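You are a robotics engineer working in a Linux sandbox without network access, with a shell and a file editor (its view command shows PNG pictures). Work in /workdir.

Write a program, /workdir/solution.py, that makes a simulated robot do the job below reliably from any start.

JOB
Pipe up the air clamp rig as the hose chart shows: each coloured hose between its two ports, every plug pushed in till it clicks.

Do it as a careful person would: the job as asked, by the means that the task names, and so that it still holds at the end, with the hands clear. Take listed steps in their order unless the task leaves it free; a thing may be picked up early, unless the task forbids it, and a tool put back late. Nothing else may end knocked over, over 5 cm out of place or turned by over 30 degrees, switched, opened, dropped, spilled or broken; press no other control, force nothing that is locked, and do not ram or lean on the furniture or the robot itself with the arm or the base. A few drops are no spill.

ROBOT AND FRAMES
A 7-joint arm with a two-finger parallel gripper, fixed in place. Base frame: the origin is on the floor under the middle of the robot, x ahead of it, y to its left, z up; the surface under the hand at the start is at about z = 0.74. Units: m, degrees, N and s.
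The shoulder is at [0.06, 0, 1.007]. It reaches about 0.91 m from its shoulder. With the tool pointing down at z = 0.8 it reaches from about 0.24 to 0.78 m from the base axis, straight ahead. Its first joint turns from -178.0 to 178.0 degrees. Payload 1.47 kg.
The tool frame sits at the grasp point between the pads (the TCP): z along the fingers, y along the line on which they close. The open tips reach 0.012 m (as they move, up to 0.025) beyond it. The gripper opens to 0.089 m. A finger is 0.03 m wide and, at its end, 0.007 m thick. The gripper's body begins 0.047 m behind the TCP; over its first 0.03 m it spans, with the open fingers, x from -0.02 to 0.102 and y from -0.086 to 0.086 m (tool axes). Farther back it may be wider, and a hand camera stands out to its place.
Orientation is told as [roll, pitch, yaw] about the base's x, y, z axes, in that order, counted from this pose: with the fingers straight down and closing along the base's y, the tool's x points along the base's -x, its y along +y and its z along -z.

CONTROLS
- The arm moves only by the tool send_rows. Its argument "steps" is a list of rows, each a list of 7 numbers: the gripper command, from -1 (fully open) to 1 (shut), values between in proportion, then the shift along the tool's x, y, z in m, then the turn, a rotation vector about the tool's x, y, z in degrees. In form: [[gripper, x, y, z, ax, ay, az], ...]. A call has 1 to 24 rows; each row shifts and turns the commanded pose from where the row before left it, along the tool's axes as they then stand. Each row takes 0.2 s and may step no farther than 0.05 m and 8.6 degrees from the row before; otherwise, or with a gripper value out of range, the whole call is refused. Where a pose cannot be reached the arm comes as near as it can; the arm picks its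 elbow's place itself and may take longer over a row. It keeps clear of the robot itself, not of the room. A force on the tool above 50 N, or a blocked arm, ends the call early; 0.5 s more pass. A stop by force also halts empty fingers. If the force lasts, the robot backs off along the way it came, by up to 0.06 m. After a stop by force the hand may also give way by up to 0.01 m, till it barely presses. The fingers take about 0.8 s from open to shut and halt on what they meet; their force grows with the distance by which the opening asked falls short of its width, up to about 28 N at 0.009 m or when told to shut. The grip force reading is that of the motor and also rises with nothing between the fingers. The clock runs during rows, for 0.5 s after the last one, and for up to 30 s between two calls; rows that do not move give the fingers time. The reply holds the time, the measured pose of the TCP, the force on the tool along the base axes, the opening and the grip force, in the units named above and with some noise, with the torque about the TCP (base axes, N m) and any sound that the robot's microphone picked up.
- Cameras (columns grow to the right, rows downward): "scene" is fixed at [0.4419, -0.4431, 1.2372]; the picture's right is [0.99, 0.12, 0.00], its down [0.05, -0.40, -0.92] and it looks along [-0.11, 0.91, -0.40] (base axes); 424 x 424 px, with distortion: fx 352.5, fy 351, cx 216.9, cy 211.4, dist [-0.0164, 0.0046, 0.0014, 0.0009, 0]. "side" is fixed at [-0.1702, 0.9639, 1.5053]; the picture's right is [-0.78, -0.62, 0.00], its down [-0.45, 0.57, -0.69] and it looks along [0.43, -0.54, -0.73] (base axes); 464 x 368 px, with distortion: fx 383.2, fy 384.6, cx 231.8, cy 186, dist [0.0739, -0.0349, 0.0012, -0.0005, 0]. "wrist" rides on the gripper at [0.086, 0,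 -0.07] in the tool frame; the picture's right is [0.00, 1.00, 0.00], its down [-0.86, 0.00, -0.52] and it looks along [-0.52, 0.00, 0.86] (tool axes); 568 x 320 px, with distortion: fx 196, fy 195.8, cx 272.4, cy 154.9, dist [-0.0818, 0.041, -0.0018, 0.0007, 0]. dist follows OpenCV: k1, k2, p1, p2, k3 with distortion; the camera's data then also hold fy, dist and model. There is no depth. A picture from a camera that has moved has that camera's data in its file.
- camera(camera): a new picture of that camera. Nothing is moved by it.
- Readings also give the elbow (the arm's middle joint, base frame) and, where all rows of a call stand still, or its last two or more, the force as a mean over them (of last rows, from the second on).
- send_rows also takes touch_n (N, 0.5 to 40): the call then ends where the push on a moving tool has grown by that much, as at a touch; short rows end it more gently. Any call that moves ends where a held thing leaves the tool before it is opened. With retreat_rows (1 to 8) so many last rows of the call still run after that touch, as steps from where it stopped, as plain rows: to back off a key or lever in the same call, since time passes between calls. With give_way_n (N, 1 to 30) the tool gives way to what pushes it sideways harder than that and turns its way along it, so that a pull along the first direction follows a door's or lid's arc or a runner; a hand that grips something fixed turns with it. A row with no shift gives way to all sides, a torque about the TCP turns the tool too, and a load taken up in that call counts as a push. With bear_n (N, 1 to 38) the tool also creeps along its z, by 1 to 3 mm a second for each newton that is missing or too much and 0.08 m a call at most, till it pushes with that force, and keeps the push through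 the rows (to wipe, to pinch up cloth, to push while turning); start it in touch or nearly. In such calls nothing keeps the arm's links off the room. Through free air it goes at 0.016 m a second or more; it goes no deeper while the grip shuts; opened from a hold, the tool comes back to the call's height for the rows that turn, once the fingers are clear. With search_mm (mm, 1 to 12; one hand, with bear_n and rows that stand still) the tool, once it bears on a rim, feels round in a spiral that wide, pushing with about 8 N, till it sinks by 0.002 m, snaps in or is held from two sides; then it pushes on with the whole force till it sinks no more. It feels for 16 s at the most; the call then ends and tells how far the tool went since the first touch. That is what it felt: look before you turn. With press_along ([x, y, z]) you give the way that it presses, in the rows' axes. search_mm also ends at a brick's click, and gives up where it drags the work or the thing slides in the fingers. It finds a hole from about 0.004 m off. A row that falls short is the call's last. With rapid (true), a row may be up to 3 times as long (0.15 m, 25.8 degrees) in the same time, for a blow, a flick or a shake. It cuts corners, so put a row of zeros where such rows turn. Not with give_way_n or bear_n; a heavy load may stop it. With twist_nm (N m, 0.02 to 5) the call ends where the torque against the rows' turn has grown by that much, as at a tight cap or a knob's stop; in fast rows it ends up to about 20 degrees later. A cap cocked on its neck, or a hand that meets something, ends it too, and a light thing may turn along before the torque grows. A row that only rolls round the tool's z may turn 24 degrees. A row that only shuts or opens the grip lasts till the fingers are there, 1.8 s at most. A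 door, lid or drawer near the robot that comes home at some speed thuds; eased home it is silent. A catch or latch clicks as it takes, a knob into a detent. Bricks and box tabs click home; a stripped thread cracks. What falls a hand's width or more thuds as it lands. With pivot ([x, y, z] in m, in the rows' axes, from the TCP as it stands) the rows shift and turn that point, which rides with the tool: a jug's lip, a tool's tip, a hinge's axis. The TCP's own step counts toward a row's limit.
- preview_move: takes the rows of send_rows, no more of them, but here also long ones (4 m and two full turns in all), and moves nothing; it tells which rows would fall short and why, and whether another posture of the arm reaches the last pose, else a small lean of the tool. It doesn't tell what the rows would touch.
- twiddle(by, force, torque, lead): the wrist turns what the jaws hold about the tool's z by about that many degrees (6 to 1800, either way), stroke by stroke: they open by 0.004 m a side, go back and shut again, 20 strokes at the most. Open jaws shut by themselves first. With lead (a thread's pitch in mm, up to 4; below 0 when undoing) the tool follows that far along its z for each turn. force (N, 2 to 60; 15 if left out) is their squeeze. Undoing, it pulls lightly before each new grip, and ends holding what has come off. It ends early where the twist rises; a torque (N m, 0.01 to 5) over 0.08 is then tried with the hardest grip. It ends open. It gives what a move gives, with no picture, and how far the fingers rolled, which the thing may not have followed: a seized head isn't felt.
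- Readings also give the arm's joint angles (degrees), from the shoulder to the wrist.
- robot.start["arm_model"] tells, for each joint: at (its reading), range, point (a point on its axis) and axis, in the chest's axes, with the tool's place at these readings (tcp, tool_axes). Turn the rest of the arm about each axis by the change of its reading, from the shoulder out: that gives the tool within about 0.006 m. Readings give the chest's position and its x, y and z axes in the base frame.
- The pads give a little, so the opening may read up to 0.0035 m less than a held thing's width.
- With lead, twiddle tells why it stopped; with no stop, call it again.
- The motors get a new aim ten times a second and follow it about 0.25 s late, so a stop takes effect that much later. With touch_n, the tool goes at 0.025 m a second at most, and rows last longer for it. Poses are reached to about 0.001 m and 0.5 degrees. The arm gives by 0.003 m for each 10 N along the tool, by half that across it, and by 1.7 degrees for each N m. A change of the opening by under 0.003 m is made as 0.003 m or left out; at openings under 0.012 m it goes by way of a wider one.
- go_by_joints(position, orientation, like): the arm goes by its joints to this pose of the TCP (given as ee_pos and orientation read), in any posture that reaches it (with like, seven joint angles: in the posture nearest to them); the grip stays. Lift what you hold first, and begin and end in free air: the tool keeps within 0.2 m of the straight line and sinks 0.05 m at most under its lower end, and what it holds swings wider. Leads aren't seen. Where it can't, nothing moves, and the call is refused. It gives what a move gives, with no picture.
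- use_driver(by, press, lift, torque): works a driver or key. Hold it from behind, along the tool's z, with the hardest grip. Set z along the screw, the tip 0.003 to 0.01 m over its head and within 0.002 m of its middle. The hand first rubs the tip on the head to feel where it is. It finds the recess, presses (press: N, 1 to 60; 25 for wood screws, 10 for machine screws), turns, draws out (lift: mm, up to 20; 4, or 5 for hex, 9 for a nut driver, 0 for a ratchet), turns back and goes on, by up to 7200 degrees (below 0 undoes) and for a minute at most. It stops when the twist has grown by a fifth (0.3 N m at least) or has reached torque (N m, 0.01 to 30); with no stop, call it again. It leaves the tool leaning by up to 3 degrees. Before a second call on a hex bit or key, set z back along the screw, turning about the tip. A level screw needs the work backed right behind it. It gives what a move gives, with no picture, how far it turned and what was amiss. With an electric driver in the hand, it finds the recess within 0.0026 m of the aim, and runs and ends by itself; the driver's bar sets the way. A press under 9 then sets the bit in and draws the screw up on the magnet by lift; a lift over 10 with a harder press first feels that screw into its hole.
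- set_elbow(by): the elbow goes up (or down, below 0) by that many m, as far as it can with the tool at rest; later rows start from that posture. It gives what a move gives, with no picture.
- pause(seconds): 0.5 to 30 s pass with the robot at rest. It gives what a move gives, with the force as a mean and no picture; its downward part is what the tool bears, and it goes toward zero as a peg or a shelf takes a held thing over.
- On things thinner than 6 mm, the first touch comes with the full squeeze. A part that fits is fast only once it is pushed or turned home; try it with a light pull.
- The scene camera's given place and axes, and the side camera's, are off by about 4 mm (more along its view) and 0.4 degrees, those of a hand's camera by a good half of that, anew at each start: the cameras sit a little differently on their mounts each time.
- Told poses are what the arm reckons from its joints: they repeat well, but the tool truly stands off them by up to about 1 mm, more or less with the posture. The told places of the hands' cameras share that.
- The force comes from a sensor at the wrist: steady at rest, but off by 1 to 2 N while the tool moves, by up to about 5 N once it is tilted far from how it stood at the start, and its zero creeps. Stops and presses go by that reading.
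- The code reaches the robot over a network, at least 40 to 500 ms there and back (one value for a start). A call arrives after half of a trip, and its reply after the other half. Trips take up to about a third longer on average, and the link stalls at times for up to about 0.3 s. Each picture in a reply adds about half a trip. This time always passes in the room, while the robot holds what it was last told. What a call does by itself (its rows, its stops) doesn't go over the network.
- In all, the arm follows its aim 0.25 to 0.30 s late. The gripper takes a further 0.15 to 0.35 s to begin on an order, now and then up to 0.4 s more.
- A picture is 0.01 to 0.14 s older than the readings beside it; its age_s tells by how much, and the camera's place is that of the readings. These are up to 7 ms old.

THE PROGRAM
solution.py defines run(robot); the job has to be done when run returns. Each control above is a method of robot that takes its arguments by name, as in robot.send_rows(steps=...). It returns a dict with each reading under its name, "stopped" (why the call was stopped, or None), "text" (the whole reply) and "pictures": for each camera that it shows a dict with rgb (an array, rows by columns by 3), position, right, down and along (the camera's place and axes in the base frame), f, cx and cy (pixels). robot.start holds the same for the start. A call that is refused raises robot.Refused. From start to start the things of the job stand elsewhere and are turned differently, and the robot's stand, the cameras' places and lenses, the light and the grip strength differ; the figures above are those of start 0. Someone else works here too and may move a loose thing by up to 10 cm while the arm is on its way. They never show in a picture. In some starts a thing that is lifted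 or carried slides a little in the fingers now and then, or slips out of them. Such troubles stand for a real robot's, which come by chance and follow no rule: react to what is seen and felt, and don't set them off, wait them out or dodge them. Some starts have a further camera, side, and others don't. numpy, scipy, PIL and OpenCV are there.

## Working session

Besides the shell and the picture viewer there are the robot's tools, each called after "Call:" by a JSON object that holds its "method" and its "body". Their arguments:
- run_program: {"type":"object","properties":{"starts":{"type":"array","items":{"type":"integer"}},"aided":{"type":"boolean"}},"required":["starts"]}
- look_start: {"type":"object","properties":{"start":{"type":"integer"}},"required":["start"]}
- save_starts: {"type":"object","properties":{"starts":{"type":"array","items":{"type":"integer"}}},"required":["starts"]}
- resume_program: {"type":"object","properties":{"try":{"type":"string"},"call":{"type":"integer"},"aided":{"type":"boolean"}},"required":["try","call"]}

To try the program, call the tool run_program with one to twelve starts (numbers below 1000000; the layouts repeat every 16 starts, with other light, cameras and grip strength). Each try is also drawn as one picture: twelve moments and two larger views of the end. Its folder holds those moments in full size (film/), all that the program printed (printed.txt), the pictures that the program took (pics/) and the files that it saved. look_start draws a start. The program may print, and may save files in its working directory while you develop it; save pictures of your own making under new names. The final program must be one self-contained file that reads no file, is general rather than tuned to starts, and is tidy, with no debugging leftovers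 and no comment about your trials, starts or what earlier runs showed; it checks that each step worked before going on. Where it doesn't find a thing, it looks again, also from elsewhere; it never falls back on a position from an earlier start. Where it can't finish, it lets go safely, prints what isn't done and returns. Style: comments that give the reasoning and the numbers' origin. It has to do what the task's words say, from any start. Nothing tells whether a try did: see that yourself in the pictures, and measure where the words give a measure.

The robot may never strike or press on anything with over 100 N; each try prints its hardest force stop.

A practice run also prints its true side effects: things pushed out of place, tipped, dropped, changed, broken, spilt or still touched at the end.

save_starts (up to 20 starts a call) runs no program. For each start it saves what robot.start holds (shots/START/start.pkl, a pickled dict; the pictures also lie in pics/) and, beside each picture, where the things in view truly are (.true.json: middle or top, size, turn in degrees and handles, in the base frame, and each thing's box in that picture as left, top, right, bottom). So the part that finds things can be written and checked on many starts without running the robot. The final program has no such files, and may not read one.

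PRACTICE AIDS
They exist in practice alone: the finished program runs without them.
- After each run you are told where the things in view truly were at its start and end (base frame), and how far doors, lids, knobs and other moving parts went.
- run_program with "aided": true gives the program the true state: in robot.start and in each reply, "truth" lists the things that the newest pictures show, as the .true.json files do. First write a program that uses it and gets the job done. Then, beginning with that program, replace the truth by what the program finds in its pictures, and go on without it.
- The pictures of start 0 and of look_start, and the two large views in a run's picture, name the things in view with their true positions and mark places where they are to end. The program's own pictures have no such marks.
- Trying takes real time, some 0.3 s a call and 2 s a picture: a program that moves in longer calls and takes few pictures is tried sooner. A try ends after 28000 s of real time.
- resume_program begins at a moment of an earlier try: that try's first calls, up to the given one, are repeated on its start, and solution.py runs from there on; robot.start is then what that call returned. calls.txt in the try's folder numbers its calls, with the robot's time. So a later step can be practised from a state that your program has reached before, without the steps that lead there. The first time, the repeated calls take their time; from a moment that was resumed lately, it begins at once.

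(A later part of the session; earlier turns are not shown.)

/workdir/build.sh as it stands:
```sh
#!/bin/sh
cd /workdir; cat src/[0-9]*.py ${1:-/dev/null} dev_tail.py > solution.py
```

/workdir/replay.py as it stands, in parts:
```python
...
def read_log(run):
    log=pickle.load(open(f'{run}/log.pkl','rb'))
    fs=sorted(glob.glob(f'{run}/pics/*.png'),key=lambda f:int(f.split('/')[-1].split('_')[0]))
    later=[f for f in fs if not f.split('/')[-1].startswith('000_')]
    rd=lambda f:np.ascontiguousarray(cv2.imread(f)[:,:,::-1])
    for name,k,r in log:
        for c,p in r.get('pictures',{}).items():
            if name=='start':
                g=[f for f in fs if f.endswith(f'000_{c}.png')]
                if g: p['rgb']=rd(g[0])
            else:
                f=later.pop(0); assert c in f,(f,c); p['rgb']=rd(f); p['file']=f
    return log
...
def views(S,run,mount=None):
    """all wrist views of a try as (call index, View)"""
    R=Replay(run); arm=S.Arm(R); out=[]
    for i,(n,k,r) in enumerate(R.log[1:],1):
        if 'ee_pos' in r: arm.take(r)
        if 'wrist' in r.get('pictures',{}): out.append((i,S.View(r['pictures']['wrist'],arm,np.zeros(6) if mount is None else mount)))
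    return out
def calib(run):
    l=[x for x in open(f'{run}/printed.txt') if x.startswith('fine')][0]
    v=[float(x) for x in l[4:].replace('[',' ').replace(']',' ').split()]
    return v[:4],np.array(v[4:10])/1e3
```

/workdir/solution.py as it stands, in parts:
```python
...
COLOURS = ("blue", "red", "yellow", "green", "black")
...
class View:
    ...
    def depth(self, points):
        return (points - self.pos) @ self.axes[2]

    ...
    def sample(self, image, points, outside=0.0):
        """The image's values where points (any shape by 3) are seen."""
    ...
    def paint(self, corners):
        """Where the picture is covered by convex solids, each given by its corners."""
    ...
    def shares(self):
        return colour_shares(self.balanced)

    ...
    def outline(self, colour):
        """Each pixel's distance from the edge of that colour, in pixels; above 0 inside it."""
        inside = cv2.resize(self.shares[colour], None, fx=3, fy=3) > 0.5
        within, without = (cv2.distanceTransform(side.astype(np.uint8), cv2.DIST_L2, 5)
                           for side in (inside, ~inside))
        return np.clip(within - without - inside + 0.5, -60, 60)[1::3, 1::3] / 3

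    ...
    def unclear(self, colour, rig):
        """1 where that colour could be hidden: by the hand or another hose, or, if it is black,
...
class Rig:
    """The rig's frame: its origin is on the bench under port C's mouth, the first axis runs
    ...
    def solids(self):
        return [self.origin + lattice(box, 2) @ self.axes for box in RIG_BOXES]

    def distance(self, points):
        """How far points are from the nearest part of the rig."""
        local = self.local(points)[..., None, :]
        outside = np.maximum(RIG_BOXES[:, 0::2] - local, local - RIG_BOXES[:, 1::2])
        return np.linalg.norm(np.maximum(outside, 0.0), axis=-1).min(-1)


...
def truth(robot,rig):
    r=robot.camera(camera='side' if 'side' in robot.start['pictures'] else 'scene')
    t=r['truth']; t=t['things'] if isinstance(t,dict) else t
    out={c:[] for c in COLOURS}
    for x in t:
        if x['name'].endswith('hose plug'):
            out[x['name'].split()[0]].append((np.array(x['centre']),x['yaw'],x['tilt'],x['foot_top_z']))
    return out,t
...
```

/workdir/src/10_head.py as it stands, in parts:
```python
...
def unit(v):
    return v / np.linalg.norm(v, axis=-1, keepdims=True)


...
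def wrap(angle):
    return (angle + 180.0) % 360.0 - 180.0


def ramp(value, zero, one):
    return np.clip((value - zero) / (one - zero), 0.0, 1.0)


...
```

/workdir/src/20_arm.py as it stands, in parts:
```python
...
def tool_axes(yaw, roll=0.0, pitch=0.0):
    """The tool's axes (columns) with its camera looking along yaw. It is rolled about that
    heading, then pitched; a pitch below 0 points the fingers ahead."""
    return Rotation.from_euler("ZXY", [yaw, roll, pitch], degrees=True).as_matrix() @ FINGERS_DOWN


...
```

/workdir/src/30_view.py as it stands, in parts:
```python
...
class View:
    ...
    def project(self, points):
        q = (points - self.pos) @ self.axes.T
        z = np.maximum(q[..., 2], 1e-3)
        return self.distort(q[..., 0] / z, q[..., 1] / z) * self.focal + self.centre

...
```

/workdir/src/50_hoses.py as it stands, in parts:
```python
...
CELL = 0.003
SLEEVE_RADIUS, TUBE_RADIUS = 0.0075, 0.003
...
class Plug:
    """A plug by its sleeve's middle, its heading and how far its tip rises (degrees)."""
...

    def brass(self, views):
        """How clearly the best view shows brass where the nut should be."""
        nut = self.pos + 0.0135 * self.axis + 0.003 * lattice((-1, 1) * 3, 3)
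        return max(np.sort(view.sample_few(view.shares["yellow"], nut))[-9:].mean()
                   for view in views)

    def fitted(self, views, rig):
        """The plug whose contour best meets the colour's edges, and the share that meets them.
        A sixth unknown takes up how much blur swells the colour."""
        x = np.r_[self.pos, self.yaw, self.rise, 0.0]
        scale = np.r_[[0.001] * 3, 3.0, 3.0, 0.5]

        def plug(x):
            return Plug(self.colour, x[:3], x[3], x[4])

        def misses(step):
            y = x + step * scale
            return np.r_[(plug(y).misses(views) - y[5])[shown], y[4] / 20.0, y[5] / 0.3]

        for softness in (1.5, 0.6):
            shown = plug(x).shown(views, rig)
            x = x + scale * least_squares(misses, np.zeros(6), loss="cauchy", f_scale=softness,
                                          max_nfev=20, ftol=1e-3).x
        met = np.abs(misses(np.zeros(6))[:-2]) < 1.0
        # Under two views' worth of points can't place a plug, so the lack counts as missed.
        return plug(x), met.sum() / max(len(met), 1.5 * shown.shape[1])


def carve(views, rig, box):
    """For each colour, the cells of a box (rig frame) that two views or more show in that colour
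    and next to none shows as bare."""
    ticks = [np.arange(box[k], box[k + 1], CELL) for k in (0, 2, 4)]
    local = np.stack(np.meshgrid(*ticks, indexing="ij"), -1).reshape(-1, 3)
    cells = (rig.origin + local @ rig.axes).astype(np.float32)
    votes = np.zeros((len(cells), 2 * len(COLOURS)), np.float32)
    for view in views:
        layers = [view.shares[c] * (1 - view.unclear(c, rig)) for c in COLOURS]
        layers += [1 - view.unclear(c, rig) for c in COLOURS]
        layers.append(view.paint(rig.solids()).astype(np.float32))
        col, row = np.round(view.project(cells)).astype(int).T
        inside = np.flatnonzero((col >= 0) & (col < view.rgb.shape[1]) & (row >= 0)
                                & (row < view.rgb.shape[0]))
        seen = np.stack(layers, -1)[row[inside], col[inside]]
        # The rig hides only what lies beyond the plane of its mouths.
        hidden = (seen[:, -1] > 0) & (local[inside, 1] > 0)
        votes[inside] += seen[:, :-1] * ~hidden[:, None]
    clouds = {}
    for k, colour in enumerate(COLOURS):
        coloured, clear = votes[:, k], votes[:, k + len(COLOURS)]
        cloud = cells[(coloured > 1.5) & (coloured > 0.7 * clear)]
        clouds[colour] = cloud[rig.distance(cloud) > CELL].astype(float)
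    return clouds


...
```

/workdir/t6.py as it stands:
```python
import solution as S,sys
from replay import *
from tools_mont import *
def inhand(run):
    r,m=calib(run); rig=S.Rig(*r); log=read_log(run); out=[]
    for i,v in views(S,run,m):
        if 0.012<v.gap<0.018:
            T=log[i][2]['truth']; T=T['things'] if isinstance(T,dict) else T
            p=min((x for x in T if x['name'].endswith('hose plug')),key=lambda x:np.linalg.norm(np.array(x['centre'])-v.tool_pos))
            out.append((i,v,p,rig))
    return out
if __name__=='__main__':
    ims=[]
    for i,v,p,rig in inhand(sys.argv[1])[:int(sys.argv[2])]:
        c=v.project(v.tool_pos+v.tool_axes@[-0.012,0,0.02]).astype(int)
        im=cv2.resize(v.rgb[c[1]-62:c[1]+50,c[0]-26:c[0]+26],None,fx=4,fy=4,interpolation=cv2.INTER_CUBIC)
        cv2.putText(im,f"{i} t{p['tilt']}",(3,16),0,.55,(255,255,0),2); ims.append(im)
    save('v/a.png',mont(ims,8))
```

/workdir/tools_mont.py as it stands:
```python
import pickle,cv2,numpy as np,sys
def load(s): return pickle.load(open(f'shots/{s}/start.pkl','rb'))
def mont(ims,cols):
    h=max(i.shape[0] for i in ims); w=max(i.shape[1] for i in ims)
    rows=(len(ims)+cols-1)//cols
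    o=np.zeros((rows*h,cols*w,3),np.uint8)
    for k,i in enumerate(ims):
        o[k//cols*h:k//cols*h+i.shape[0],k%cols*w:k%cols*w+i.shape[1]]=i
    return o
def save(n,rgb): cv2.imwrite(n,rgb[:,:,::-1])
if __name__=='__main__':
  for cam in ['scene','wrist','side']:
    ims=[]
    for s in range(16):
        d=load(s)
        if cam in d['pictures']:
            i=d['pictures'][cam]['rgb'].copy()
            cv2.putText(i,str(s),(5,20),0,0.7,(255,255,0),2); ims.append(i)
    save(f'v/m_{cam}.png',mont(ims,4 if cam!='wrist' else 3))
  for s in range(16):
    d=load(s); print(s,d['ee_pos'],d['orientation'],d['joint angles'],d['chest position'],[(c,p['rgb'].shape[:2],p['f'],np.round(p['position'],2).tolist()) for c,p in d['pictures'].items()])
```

View /workdir/v/a.png

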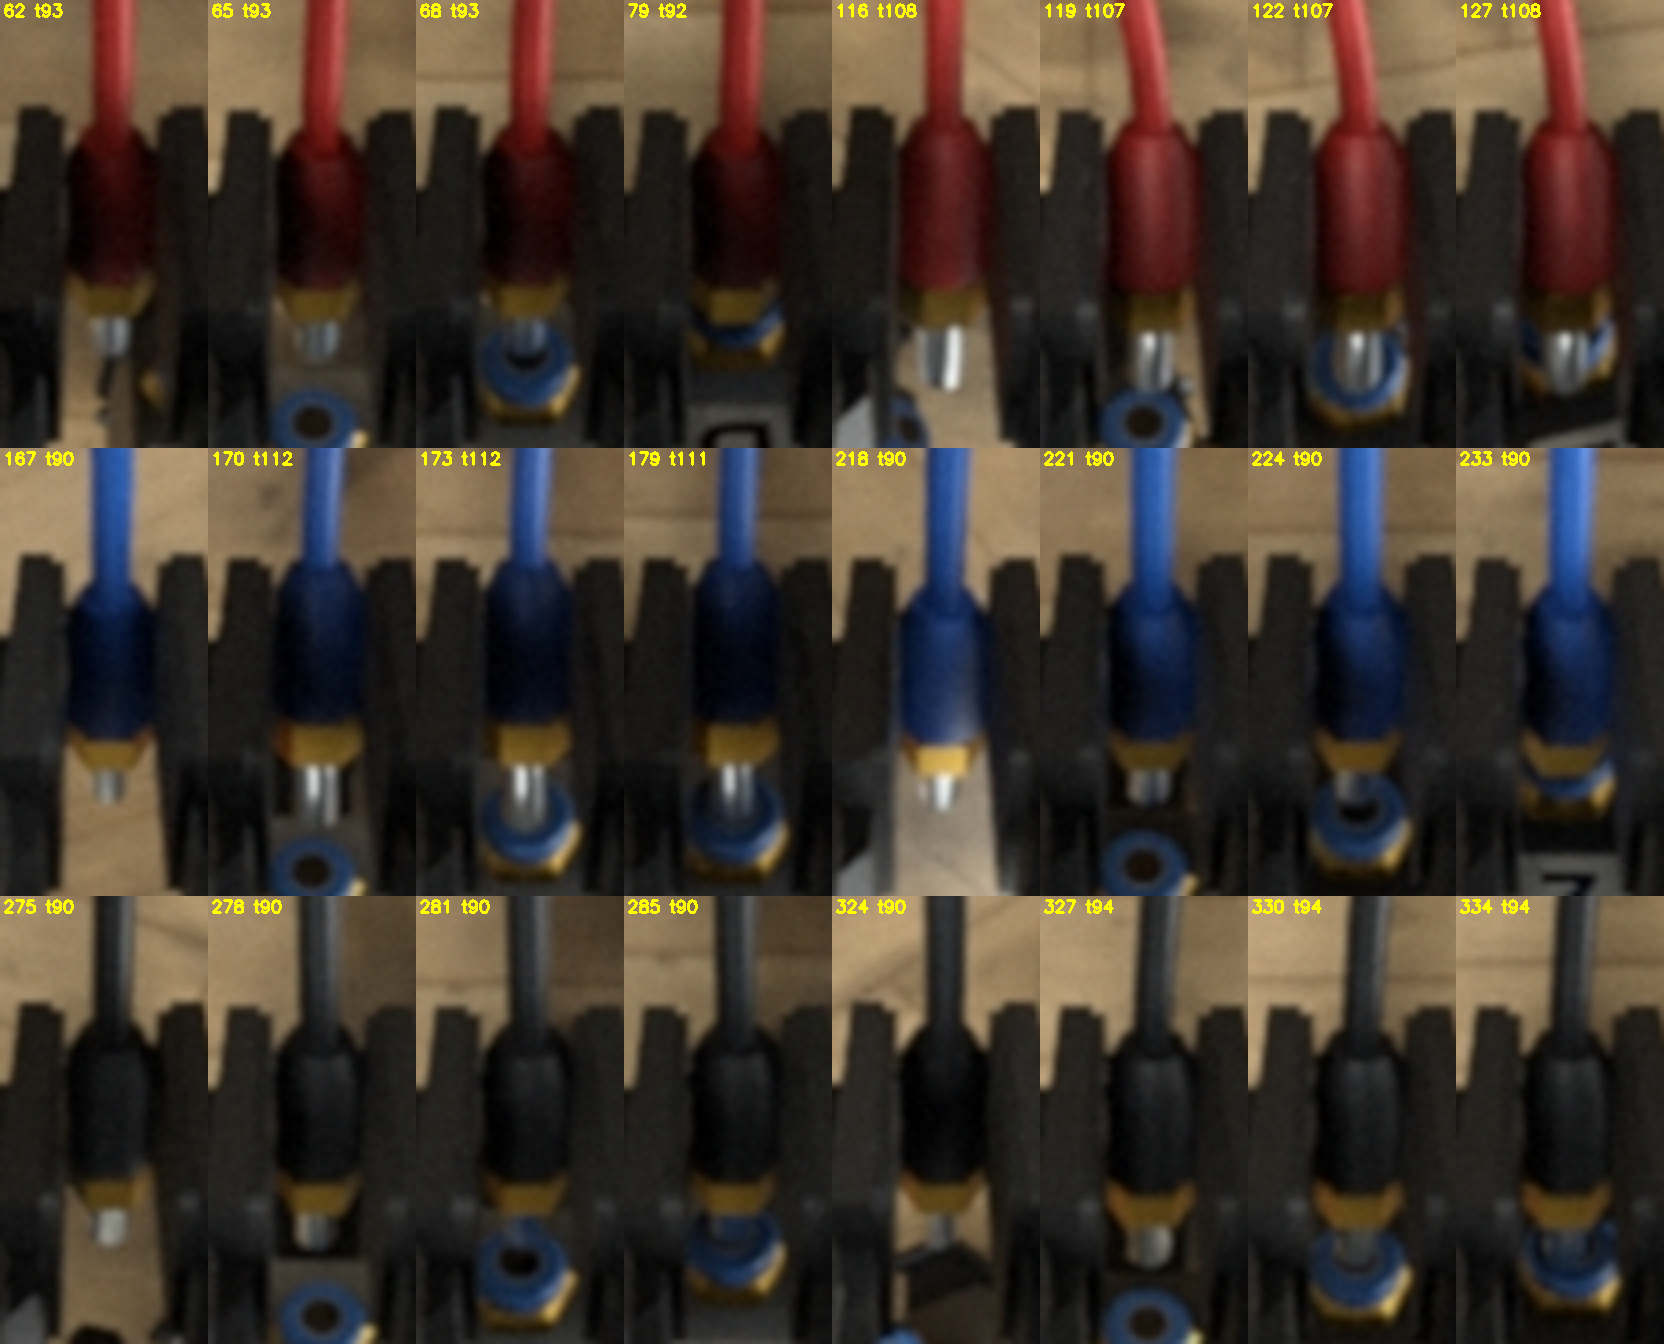

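```bash
cd /workdir && cat > t7.py <<'EOF'
from t6 import *
from scipy import ndimage
def peak(p):
    k=int(np.clip(p.argmax(),1,len(p)-2)); a,b,c=p[k-1:k+2]
    return k+np.clip(0.5*(a-c)/min(a-2*b+c,-1e-9),-1,1)
def measure(v,guess):
    c0,r0=v.project(guess)
    rows=r0+np.arange(-16,34,0.5); cols=c0+np.arange(-12,12.1,0.5)
    P=cv2.remap(v.balanced,*np.float32(np.meshgrid(cols,rows)),cv2.INTER_CUBIC).clip(1)
    R,G,B=np.moveaxis(P,-1,0); brass=(np.minimum(R,G)-B)/(R+G+B+20)
    mid=np.abs(cols-c0)<=3.5
    prof=brass[:,mid].mean(1)
    fall=-ndimage.gaussian_filter1d(prof,2,order=1)
    k=peak(fall[:52]); ki=int(round(k))
    band=brass[max(ki-9,0):max(ki-2,1)].mean(0); w=S.ramp(band,0.5*band.max(),0.8*band.max())
    col=(w*cols).sum()/w.sum()
    L=np.log(P+12); L=np.dstack([L.mean(-1),2*(L[...,0]-L[...,2])])
    d=np.linalg.norm(ndimage.gaussian_filter(L,(2.5,1,0),order=(1,0,0)),axis=-1)
    off=np.abs(cols-col)
    e=d[:,off<=3].mean(1)-0.7*d[:,(off>=6)&(off<=8.5)].mean(1)
    t=ki+10+peak(e[ki+10:ki+42])
    return col,rows[0]+k/2,rows[0]+t/2,prof[max(ki-6,0)],e[int(t)]
ims=[]
for run in ['runs/009_start14','runs/009_start7','runs/009_start2']:
  print(run)
  for n,(i,v,p,rig) in enumerate(inhand(run)):
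    if n%4>=2: continue
    col,nut,tip,b,e=measure(v,v.tool_pos+v.tool_axes@[-0.021,0,0.013])
    y=p['yaw']+90
    if abs(S.wrap(y-45))>90: y+=180
    pl=S.Plug('',p['centre'],y,p['tilt']-90); up=-v.tool_axes[:,2]; up=S.unit(up-pl.axis*(up@pl.axis))
    tn=v.project(pl.pos+.009*pl.axis+.006*up); tt=v.project(pl.pos+.023*pl.axis+.003*up)
    print(i,p['name'][:6],'tilt',p['tilt'],'nut %.1f (%.1f) col %.1f len %.1f (%.1f)  b %.2f e %.3f'%(nut,nut-tn[1],col-tn[0],tip-nut,tt[1]-tn[1],b,e))
    c=v.project(v.tool_pos+v.tool_axes@[-0.021,0,0.013]).astype(int)
    im=cv2.resize(v.rgb[c[1]-16:c[1]+34,c[0]-16:c[0]+17],None,fx=5,fy=5,interpolation=cv2.INTER_CUBIC)
    for r in (nut,tip): cv2.drawMarker(im,(int((col-c[0]+16.5)*5),int((r-c[1]+16.5)*5)),(0,255,255),0,9,1)
    cv2.putText(im,f"{i} t{p['tilt']}",(3,16),0,.5,(255,255,0),1); ims.append(im)
save('v/a.png',mont(ims,10))
EOF
python t7.py
```

```text
runs/009_start14
62 red ho tilt 93 nut 226.2 (-0.9) col -0.7 len 10.4 (10.2)  b 0.23 e 0.100
65 red ho tilt 93 nut 226.7 (-0.8) col -1.4 len 16.5 (10.3)  b 0.22 e 0.123
116 red ho tilt 108 nut 229.0 (-1.4) col -0.7 len 15.4 (15.7)  b 0.19 e 0.072
119 red ho tilt 107 nut 228.9 (-0.6) col -1.7 len 20.2 (15.4)  b 0.21 e 0.139
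167 blue h tilt 90 nut 227.7 (0.1) col -0.4 len 8.4 (9.4)  b 0.22 e 0.079
170 blue h tilt 112 nut 225.3 (-0.3) col -0.6 len 18.4 (16.6)  b 0.22 e 0.098
218 blue h tilt 90 nut 227.9 (-1.2) col -0.7 len 9.0 (9.1)  b 0.18 e 0.049
221 blue h tilt 90 nut 227.5 (-0.7) col -1.8 len 14.9 (9.2)  b 0.22 e 0.144
275 black  tilt 90 nut 225.3 (-1.7) col 0.0 len 9.7 (9.3)  b 0.22 e 0.094
278 black  tilt 90 nut 225.7 (-0.5) col -1.1 len 8.5 (9.3)  b 0.22 e 0.120
324 black  tilt 90 nut 226.7 (-0.2) col -1.5 len 20.5 (9.3)  b 0.22 e 0.034
327 black  tilt 94 nut 228.9 (0.0) col -1.3 len 14.7 (10.8)  b 0.22 e 0.145
374 yellow tilt 90 nut 226.5 (-1.4) col -1.0 len 9.8 (9.1)  b 0.22 e 0.089
377 yellow tilt 90 nut 227.0 (-0.4) col -2.0 len 16.3 (9.3)  b 0.22 e 0.151
428 yellow tilt 90 nut 226.1 (-1.7) col 0.5 len 9.4 (9.3)  b 0.20 e 0.098
431 yellow tilt 90 nut 226.8 (1.1) col -0.6 len 17.2 (9.4)  b 0.21 e 0.124
483 green  tilt 90 nut 226.7 (-1.2) col -2.0 len 11.6 (9.2)  b 0.23 e 0.045
486 green  tilt 90 nut 226.7 (-0.2) col -0.5 len 16.3 (9.3)  b 0.22 e 0.139
runs/009_start7
57 red ho tilt 90 nut 227.1 (1.2) col -0.0 len 8.9 (9.3)  b 0.22 e 0.095
60 red ho tilt 90 nut 227.0 (0.1) col -2.2 len 15.6 (9.2)  b 0.23 e 0.147
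110 red ho tilt 90 nut 225.9 (0.5) col -1.5 len 19.7 (9.3)  b 0.17 e 0.042
113 red ho tilt 90 nut 225.5 (1.2) col -0.6 len 18.3 (9.5)  b 0.21 e 0.173
167 blue h tilt 90 nut 226.6 (-0.1) col -1.8 len 10.1 (9.1)  b 0.22 e 0.032
170 blue h tilt 90 nut 226.7 (-0.7) col -0.4 len 16.4 (9.2)  b 0.23 e 0.141
222 blue h tilt 90 nut 226.5 (-1.8) col -5.5 len 16.6 (9.1)  b 0.09 e 0.007
225 blue h tilt 90 nut 226.7 (0.5) col -0.6 len 17.5 (9.3)  b 0.23 e 0.152
283 black  tilt 90 nut 219.8 (1.3) col -1.3 len 9.2 (9.6)  b 0.22 e 0.073
286 black  tilt 90 nut 219.7 (-0.3) col -2.6 len 9.7 (9.5)  b 0.24 e 0.143
333 black  tilt 90 nut 227.2 (1.8) col 0.1 len 7.9 (9.4)  b 0.20 e 0.082
336 black  tilt 90 nut 226.7 (-2.1) col -1.7 len 15.5 (9.2)  b 0.22 e 0.166
391 yellow tilt 90 nut 226.7 (0.5) col -1.0 len 8.4 (9.2)  b 0.22 e 0.053
394 yellow tilt 90 nut 226.7 (-0.4) col -1.4 len 15.9 (9.1)  b 0.23 e 0.176
449 yellow tilt 87 nut 227.9 (-0.2) col -5.2 len 20.4 (8.0)  b 0.08 e 0.133
452 yellow tilt 87 nut 228.3 (0.4) col -1.9 len 16.0 (8.2)  b 0.22 e 0.151
508 green  tilt 90 nut 236.2 (10.1) col -9.4 len 13.5 (9.2)  b 0.01 e 0.091
511 green  tilt 90 nut 226.2 (0.3) col -0.9 len 16.0 (9.3)  b 0.23 e 0.154
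562 green  tilt 95 nut 222.8 (1.0) col -0.8 len 9.5 (11.1)  b 0.17 e 0.223
565 green  tilt 95 nut 229.3 (5.8) col -1.5 len 17.1 (10.9)  b 0.14 e 0.221
runs/009_start2
59 red ho tilt 90 nut 230.5 (-0.9) col 2.6 len 19.9 (9.0)  b 0.23 e 0.004
62 red ho tilt 90 nut 231.0 (0.2) col 1.4 len 20.2 (9.1)  b 0.22 e 0.176
112 red ho tilt 90 nut 230.1 (0.4) col 2.0 len 16.5 (9.3)  b 0.22 e 0.016
115 red ho tilt 90 nut 231.4 (1.1) col 0.6 len 19.7 (9.1)  b 0.22 e 0.156
```

View /workdir/v/a.png

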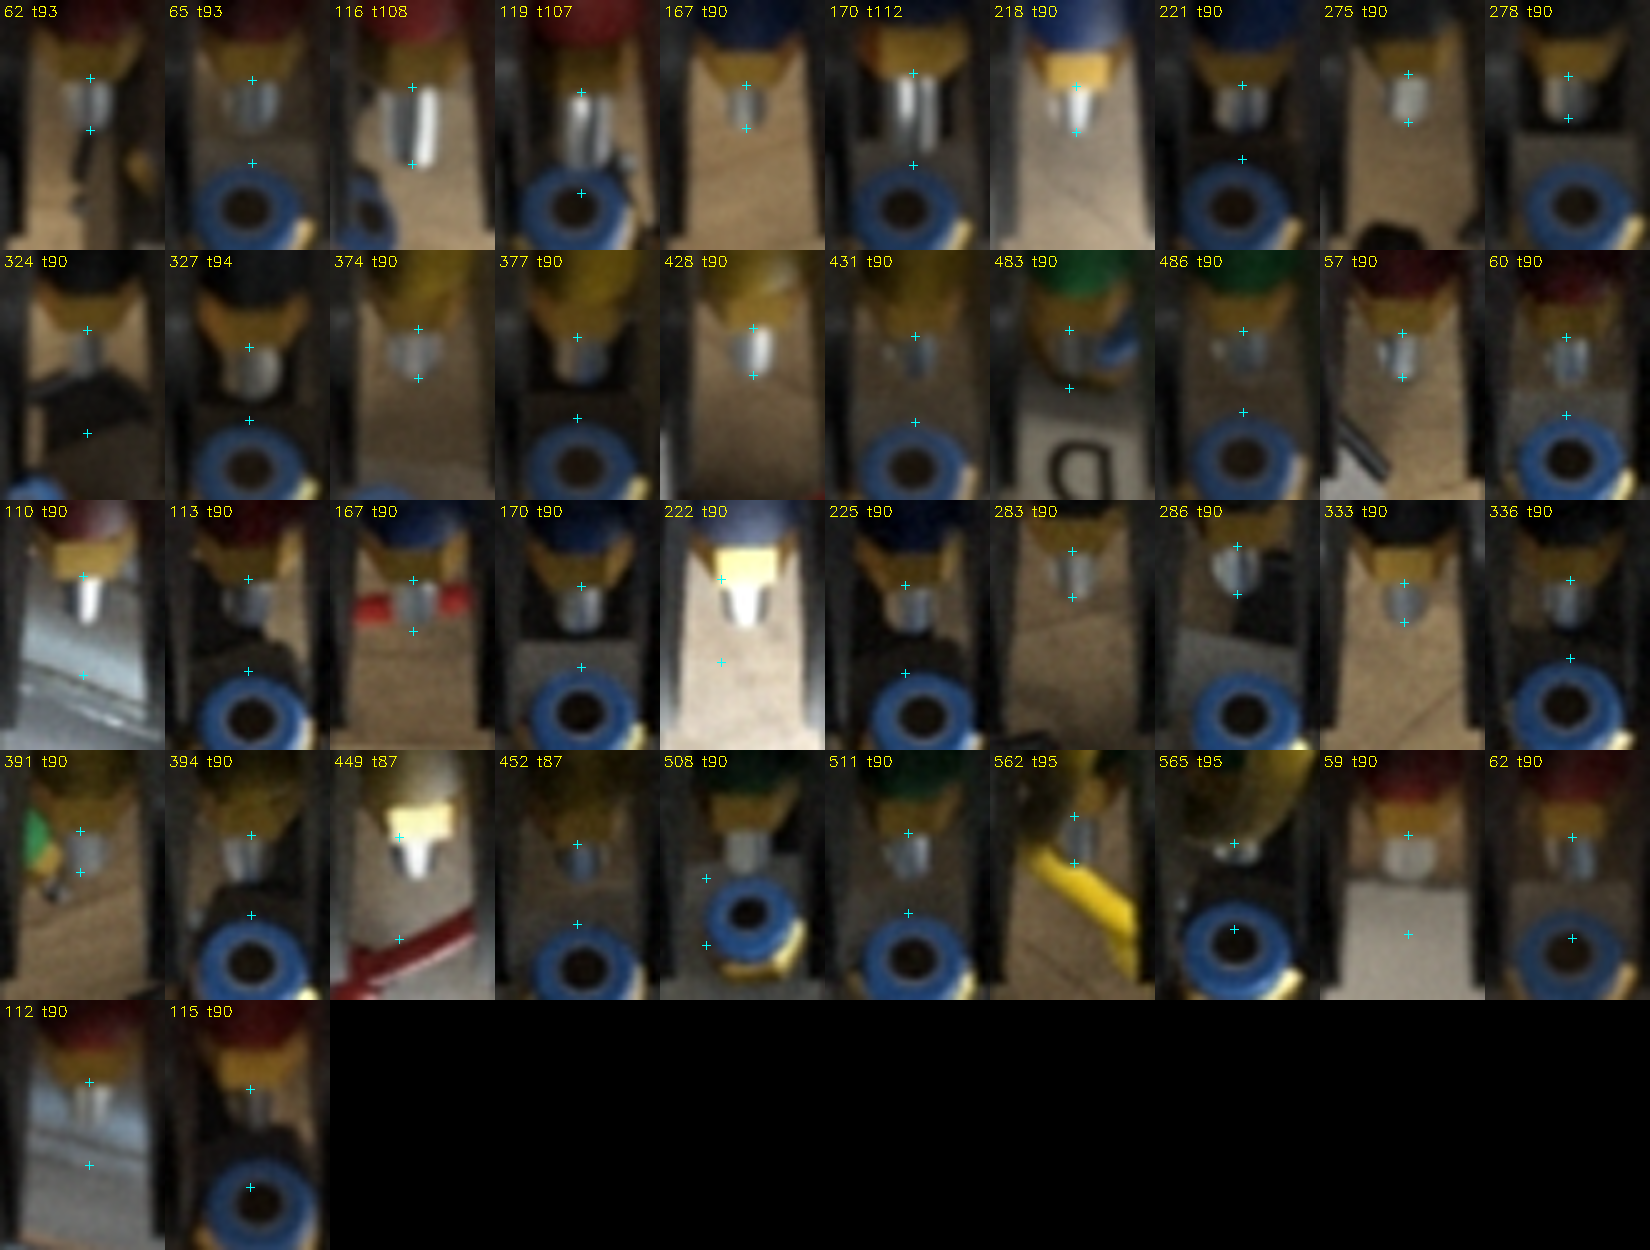

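```bash
cd /workdir && python - <<'EOF'
s=open('src/50_hoses.py').read()
a=s.index("    def brass(self, views):"); b=s.index("def carve(")
s=s[:a]+'''    def fitted(self, views, rig):
        """The plug whose contour best meets the colour's edges, and the share that meets them.
        A sixth unknown takes up how much blur swells the colour."""
        x = np.r_[self.pos, self.yaw, self.rise, 0.0]
        scale = np.r_[[0.001] * 3, 3.0, 3.0, 0.5]

        def plug(x):
            return Plug(self.colour, x[:3], x[3], x[4])

        def misses(step):
            y = x + step * scale
            sunk = min(y[2] - rig.bench - SLEEVE_RADIUS, 0.0)
            return np.r_[(plug(y).misses(views) - y[5])[shown],
                         y[4] / 10.0, y[5] / 0.3, np.full(4, sunk / 0.001)]

        for softness in (1.5, 0.6):
            shown = plug(x).shown(views, rig)
            x = x + scale * least_squares(misses, np.zeros(6), loss="cauchy", f_scale=softness,
                                          max_nfev=20, ftol=1e-3).x
        met = np.abs(misses(np.zeros(6))[:-6]) < 1.0
        # Under two views' worth of points can't place a plug, so the lack counts as missed.
        return plug(x), met.sum() / max(len(met), 1.5 * shown.shape[1])


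'''+s[b:]
a=s.index("def carve(")
s=s[:a]+'''def carve(views, rig):
    """For each colour, the cells over the bench that two views or more show in that colour and
    next to none shows as bare."""
    ticks = [np.arange(*span, CELL) for span in ((-0.51, 0.56), (-0.40, 0.07), (CELL, 0.105))]
    grid = np.stack(np.meshgrid(*ticks, indexing="ij"), -1)
    local = grid.reshape(-1, 3)
    cells = rig.origin + local @ rig.axes
    votes = np.zeros((len(cells), 2, len(COLOURS)), np.float32)
    for view in views:
        clear = np.stack([1 - view.unclear(colour, rig) for colour in COLOURS], -1)
        layers = np.stack([clear * np.stack([view.shares[c] for c in COLOURS], -1), clear], -2)
        # Farther than 0.42 m, a tube is under 3 pixels wide.
        near = np.flatnonzero(np.sum((cells - view.pos) ** 2, 1) < 0.42 ** 2)
        col, row = np.round(view.project(cells[near])).astype(int).T
        inside = (col >= 0) & (col < clear.shape[1]) & (row >= 0) & (row < clear.shape[0])
        near, col, row = near[inside], col[inside], row[inside]
        # The rig hides only what lies beyond the plane of its mouths.
        seen = ~(view.paint(rig.solids())[row, col] & (local[near, 1] > 0))
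        votes[near[seen]] += layers[row[seen], col[seen]]
    clouds = {}
    for k, colour in enumerate(COLOURS):
        filled = (votes[:, 0, k] > 1.5) & (votes[:, 0, k] > 0.7 * votes[:, 1, k])
        filled[filled] = rig.distance(cells[filled]) > CELL
        # Collars, nuts and chance meetings of rays leave specks; a piece of hose is long.
        pieces, _ = ndimage.label(filled.reshape(grid.shape[:3]), np.ones((3, 3, 3)))
        long = [np.hypot(a.stop - a.start, b.stop - b.start) * CELL > 0.04
                for a, b, _ in ndimage.find_objects(pieces)]
        clouds[colour] = cells[np.array([False] + long)[pieces.ravel()]]
    return clouds


def find_plugs(colour, cloud, views, rig):
    """The plugs of a colour, best first: where its cloud is thicker than a tube and a plug's
    contour fits."""
    if not len(cloud):
        return []
    radii = np.array([np.where(view.sample(view.unclear(colour, rig), cloud, 1.0) < 0.5,
                               view.sample(view.outline(colour), cloud) * view.depth(cloud)
                               / view.focal[0], np.nan) for view in views])
    radius = np.ma.median(np.ma.masked_invalid(radii), axis=0).filled(0.0)
    found = []
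    for _ in range(10):
        if radius.max() < 0.0042:
            break
        spot = cloud[radius.argmax()]
        radius[np.linalg.norm(cloud - spot, axis=1) < 0.022] = 0.0
        near = sorted(views, key=lambda view: np.linalg.norm(view.pos - spot))[:6]
        yaw = max(range(0, 360, 15), key=lambda yaw: np.sum(
            ramp(np.abs(Plug(colour, spot, yaw).misses(near)), 3.0, 0.0)))
        plug, met = max((Plug(colour, spot, yaw + turn).fitted(near, rig) for turn in (0, 180)),
                        key=lambda fit: fit[1])
        if met > 0.62 and np.linalg.norm(plug.pos - spot) < 0.015:
            found.append((met, plug))
    plugs = []
    for met, plug in sorted(found, key=lambda fit: -fit[0]):
        if all(np.linalg.norm(plug.pos - other.pos) > 0.022 for other in plugs):
            plug.met = met
            plugs.append(plug)
    return plugs


'''
open('src/50_hoses.py','w').write(s)
EOF
./build.sh exp3.py
cat > t5.py <<'EOF'
import solution as S,sys,time,json
from replay import *
from tools_mont import *
COL={'blue':(0,80,255),'red':(255,0,0),'yellow':(255,255,0),'green':(0,220,0),'black':(255,255,255)}
def truth_plugs(things):
    out=[]
    if isinstance(things,dict): things=things['things']
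    for x in things:
        if x['name'].endswith('hose plug'):
            y=x['yaw']+90; t=x['tilt']-90
            p=S.Plug(x['name'].split()[0],x['centre'],y,t); p.pos=p.pos-0.0075*p.axis; out.append(p)
    return out
def topview(rig,clouds,plugs=(),tr=(),sc=900):
    W,H=int(1.0*sc),int(.44*sc); im=np.zeros((H,W,3),np.uint8)
    px=lambda l:(int((l[0]+.48)*sc),int((.09-l[1])*sc))
    for b in S.RIG_BOXES: cv2.rectangle(im,px((b[0],b[2])),px((b[1],b[3])),(90,90,90),1)
    pts=[(l[2],l,c) for c,cl in clouds.items() for l in rig.local(cl)]
    for z,l,c in sorted(pts,key=lambda t:t[0]):
        k=min(1,.4+z/.08); cv2.circle(im,px(l),1,tuple(int(v*k) for v in COL[c]),-1)
    for p in plugs: cv2.arrowedLine(im,px(rig.local(p.pos)),px(rig.local(p.pos+.03*p.axis)),(255,0,255),2)
    for p in tr: cv2.circle(im,px(rig.local(p.pos)),11,(0,255,255),1)
    return im
def report(rig,vs,tr):
    t=time.time(); clouds=S.carve(vs,rig); t1=time.time(); pl=[]; hit=set()
    for c in S.COLOURS:
        for p in S.find_plugs(c,clouds[c],vs,rig):
            q=min((q for q in tr if q.colour==c),key=lambda q:np.linalg.norm(q.pos-p.pos))
            e=(rig.axes@(p.pos-q.pos)*1e3).round(1)
            good=np.linalg.norm(e)<3.5 and abs(S.wrap(p.yaw-q.yaw))<7
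            if not good or p.met<.7: print('  ',c,(rig.local(p.pos)*1e3).round(),'err',e,round(S.wrap(p.yaw-q.yaw)),round(p.rise-q.rise),'met %.2f'%p.met,'' if good else 'BAD')
            pl.append(p); hit.add(id(q))
    print('  n',len(pl),'missed',[(q.colour,(rig.local(q.pos)*1e3).round().tolist()) for q in tr if id(q) not in hit],'times %.1f %.1f'%(t1-t,time.time()-t1))
    return topview(rig,clouds,pl,tr,820)
if __name__=='__main__':
  ims=[]
  for run,ks in [('runs/009_start14',[0,4,7,10]),('runs/009_start7',[0,5,9,10])]:
    r,m=calib(run); rig=S.Rig(*r); V=views(S,run,m); log=pickle.load(open(run+'/log.pkl','rb'))
    ends=[int(l.split()[1]) for l in open(run+'/printed.txt') if l.startswith('survey')]
    for k in ks:
        vs=[v for i,v in V if i<=ends[k]][-10:]
        print(run,k); ims.append(report(rig,vs,truth_plugs(log[ends[k]+1][2]['truth'])))
  save('v/a.png',mont(ims,2))
EOF
python t5.py
```

```text
runs/009_start14 0
  n 10 missed [] times 4.5 2.7
runs/009_start14 4
   yellow [ -81. -129.    4.] err [ 2.  -0.7 -2.9] -1 -1 met 0.74 BAD
  n 10 missed [] times 6.6 2.9
runs/009_start14 7
   black [-472. -233.   96.] err [-622.7 -179.1   87. ] -125 24 met 0.67 BAD
  n 10 missed [] times 4.3 4.6
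runs/009_start14 10
   yellow [244. -19.  44.] err [ 0.7 -3.2 -1.7] -3 -1 met 0.87 BAD
   black [-471. -236.   96.] err [-628.3 -184.3   87.2] -119 24 met 0.67 BAD
   black [-506. -157.   85.] err [-663.1 -105.3   75.9] 66 -18 met 0.63 BAD
  n 10 missed [('yellow', [-1.0, -16.0, 45.0])] times 3.9 4.5
runs/009_start7 0
  n 10 missed [] times 2.7 2.8
runs/009_start7 5
  n 10 missed [] times 3.8 4.7
runs/009_start7 9
   yellow [  2. -19.  46.] err [ 2.2 -1.7  0.6] 1 1 met 0.67 
   black [372.  -8.  41.] err [ 6.9  8.4 -4.4] 131 27 met 0.86 BAD
  n 10 missed [] times 4.5 4.2
runs/009_start7 10
  n 7 missed [('yellow', [-0.0, -17.0, 45.0]), ('black', [149.0, -3.0, 9.0]), ('black', [364.0, -17.0, 45.0])] times 4.0 3.2
```

View /workdir/v/a.png

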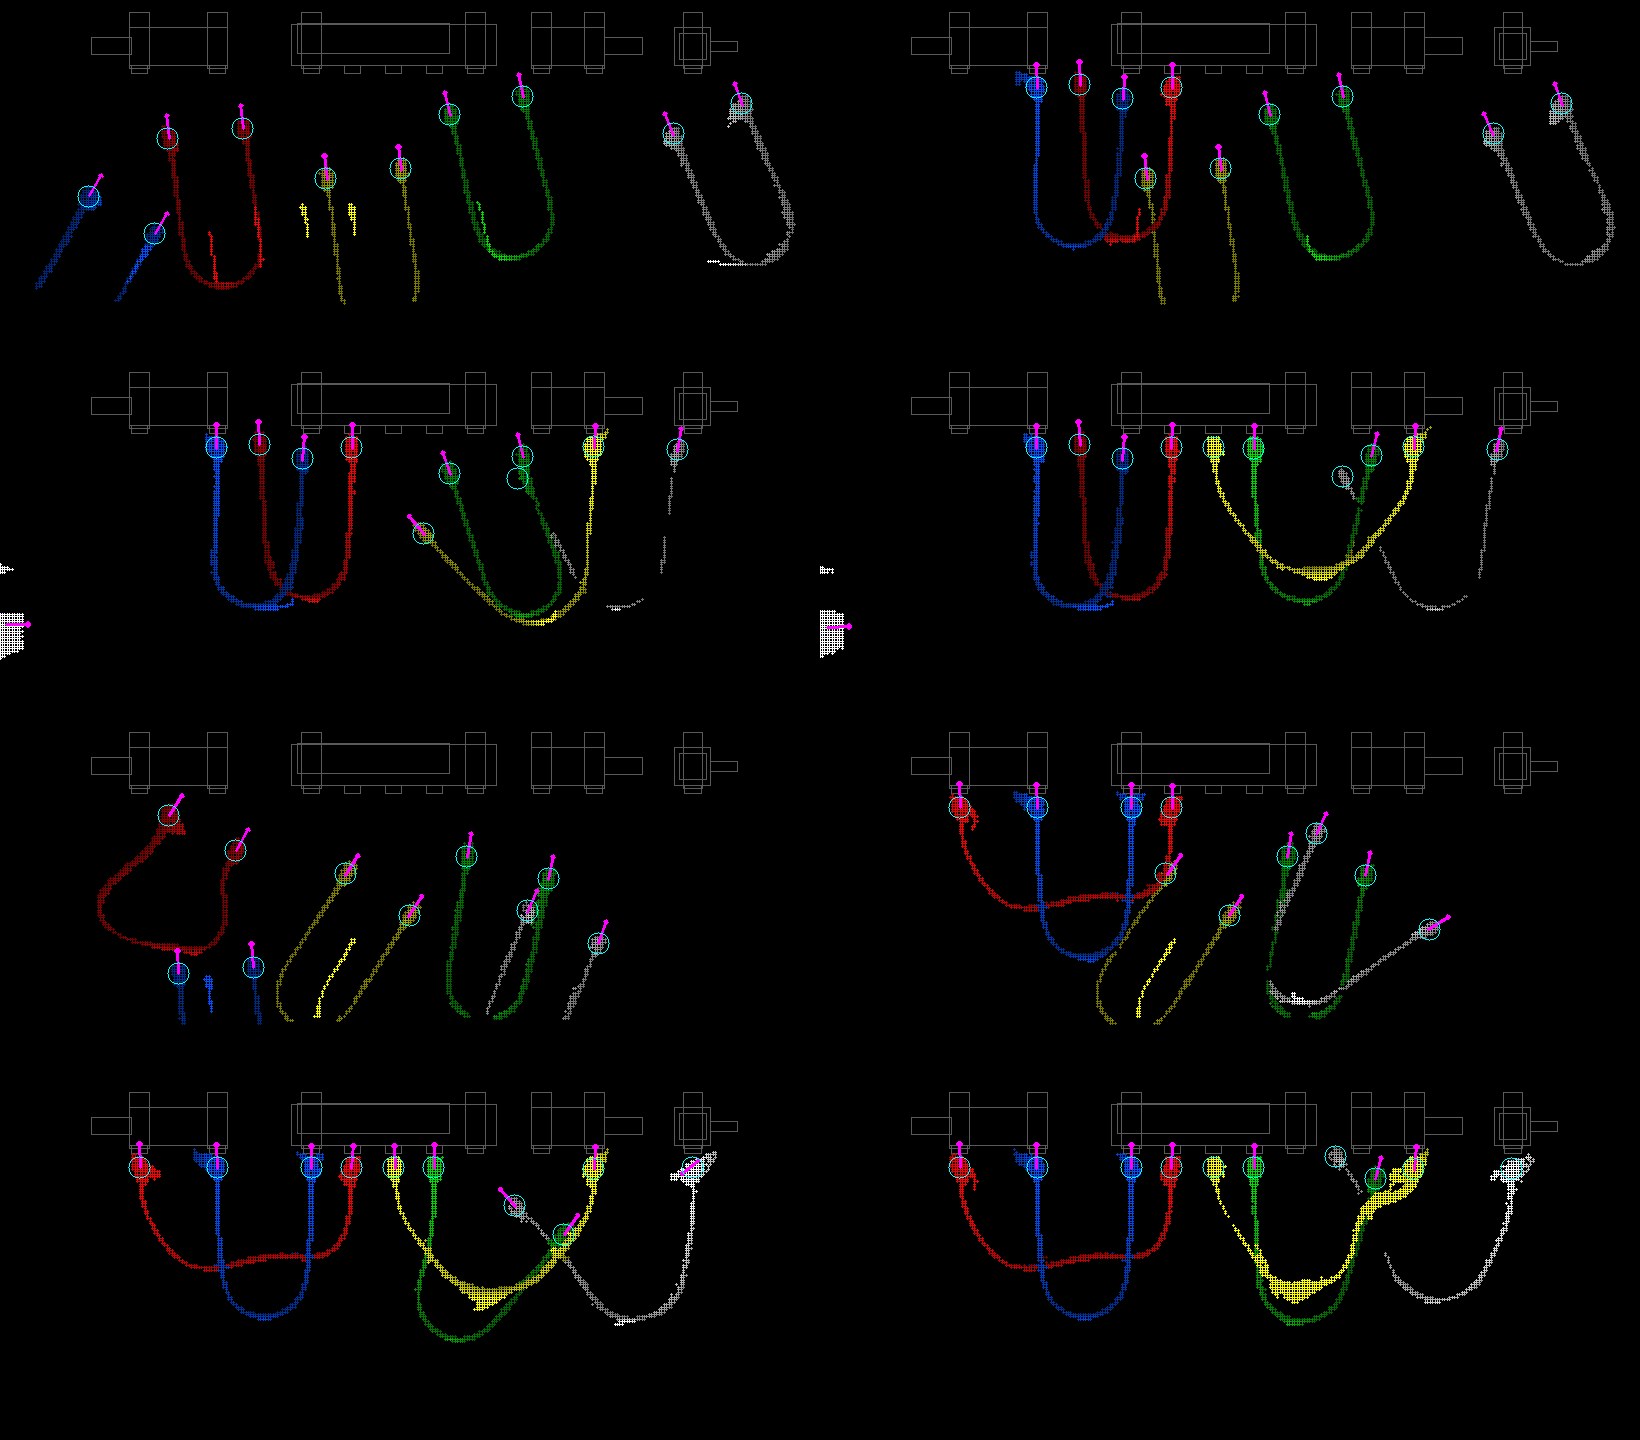

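```bash
cd /workdir && cat > t8.py <<'EOF'
import solution as S,sys
from replay import *
from tools_mont import *
ims=[]
for run,k,sel in [('runs/009_start14',10,None),('runs/009_start7',10,None),('runs/009_start2',0,None)]:
    r,m=calib(run); rig=S.Rig(*r); V=views(S,run,m)
    ends=[int(l.split()[1]) for l in open(run+'/printed.txt') if l.startswith('survey')]
    vs=[v for i,v in V if i<=ends[k]][-10:]
    for tgt in ([.22,-.13],[.3,-.24]):
        v=min(vs,key=lambda v:np.linalg.norm(rig.local(v.pos)[:2]-tgt))
        o=np.zeros(v.rgb.shape,np.float32); o+=v.shares['black'][...,None]*255; o[...,2]=np.maximum(o[...,2],v.unclear('black',rig)*120)
        ims+=[np.clip(v.balanced,0,255).astype(np.uint8)[:260],o.astype(np.uint8)[:260]]
save('v/a.png',cv2.resize(mont(ims,2),None,fx=1.15,fy=1.15))
EOF
python t8.py
```

```text
(no output)
```

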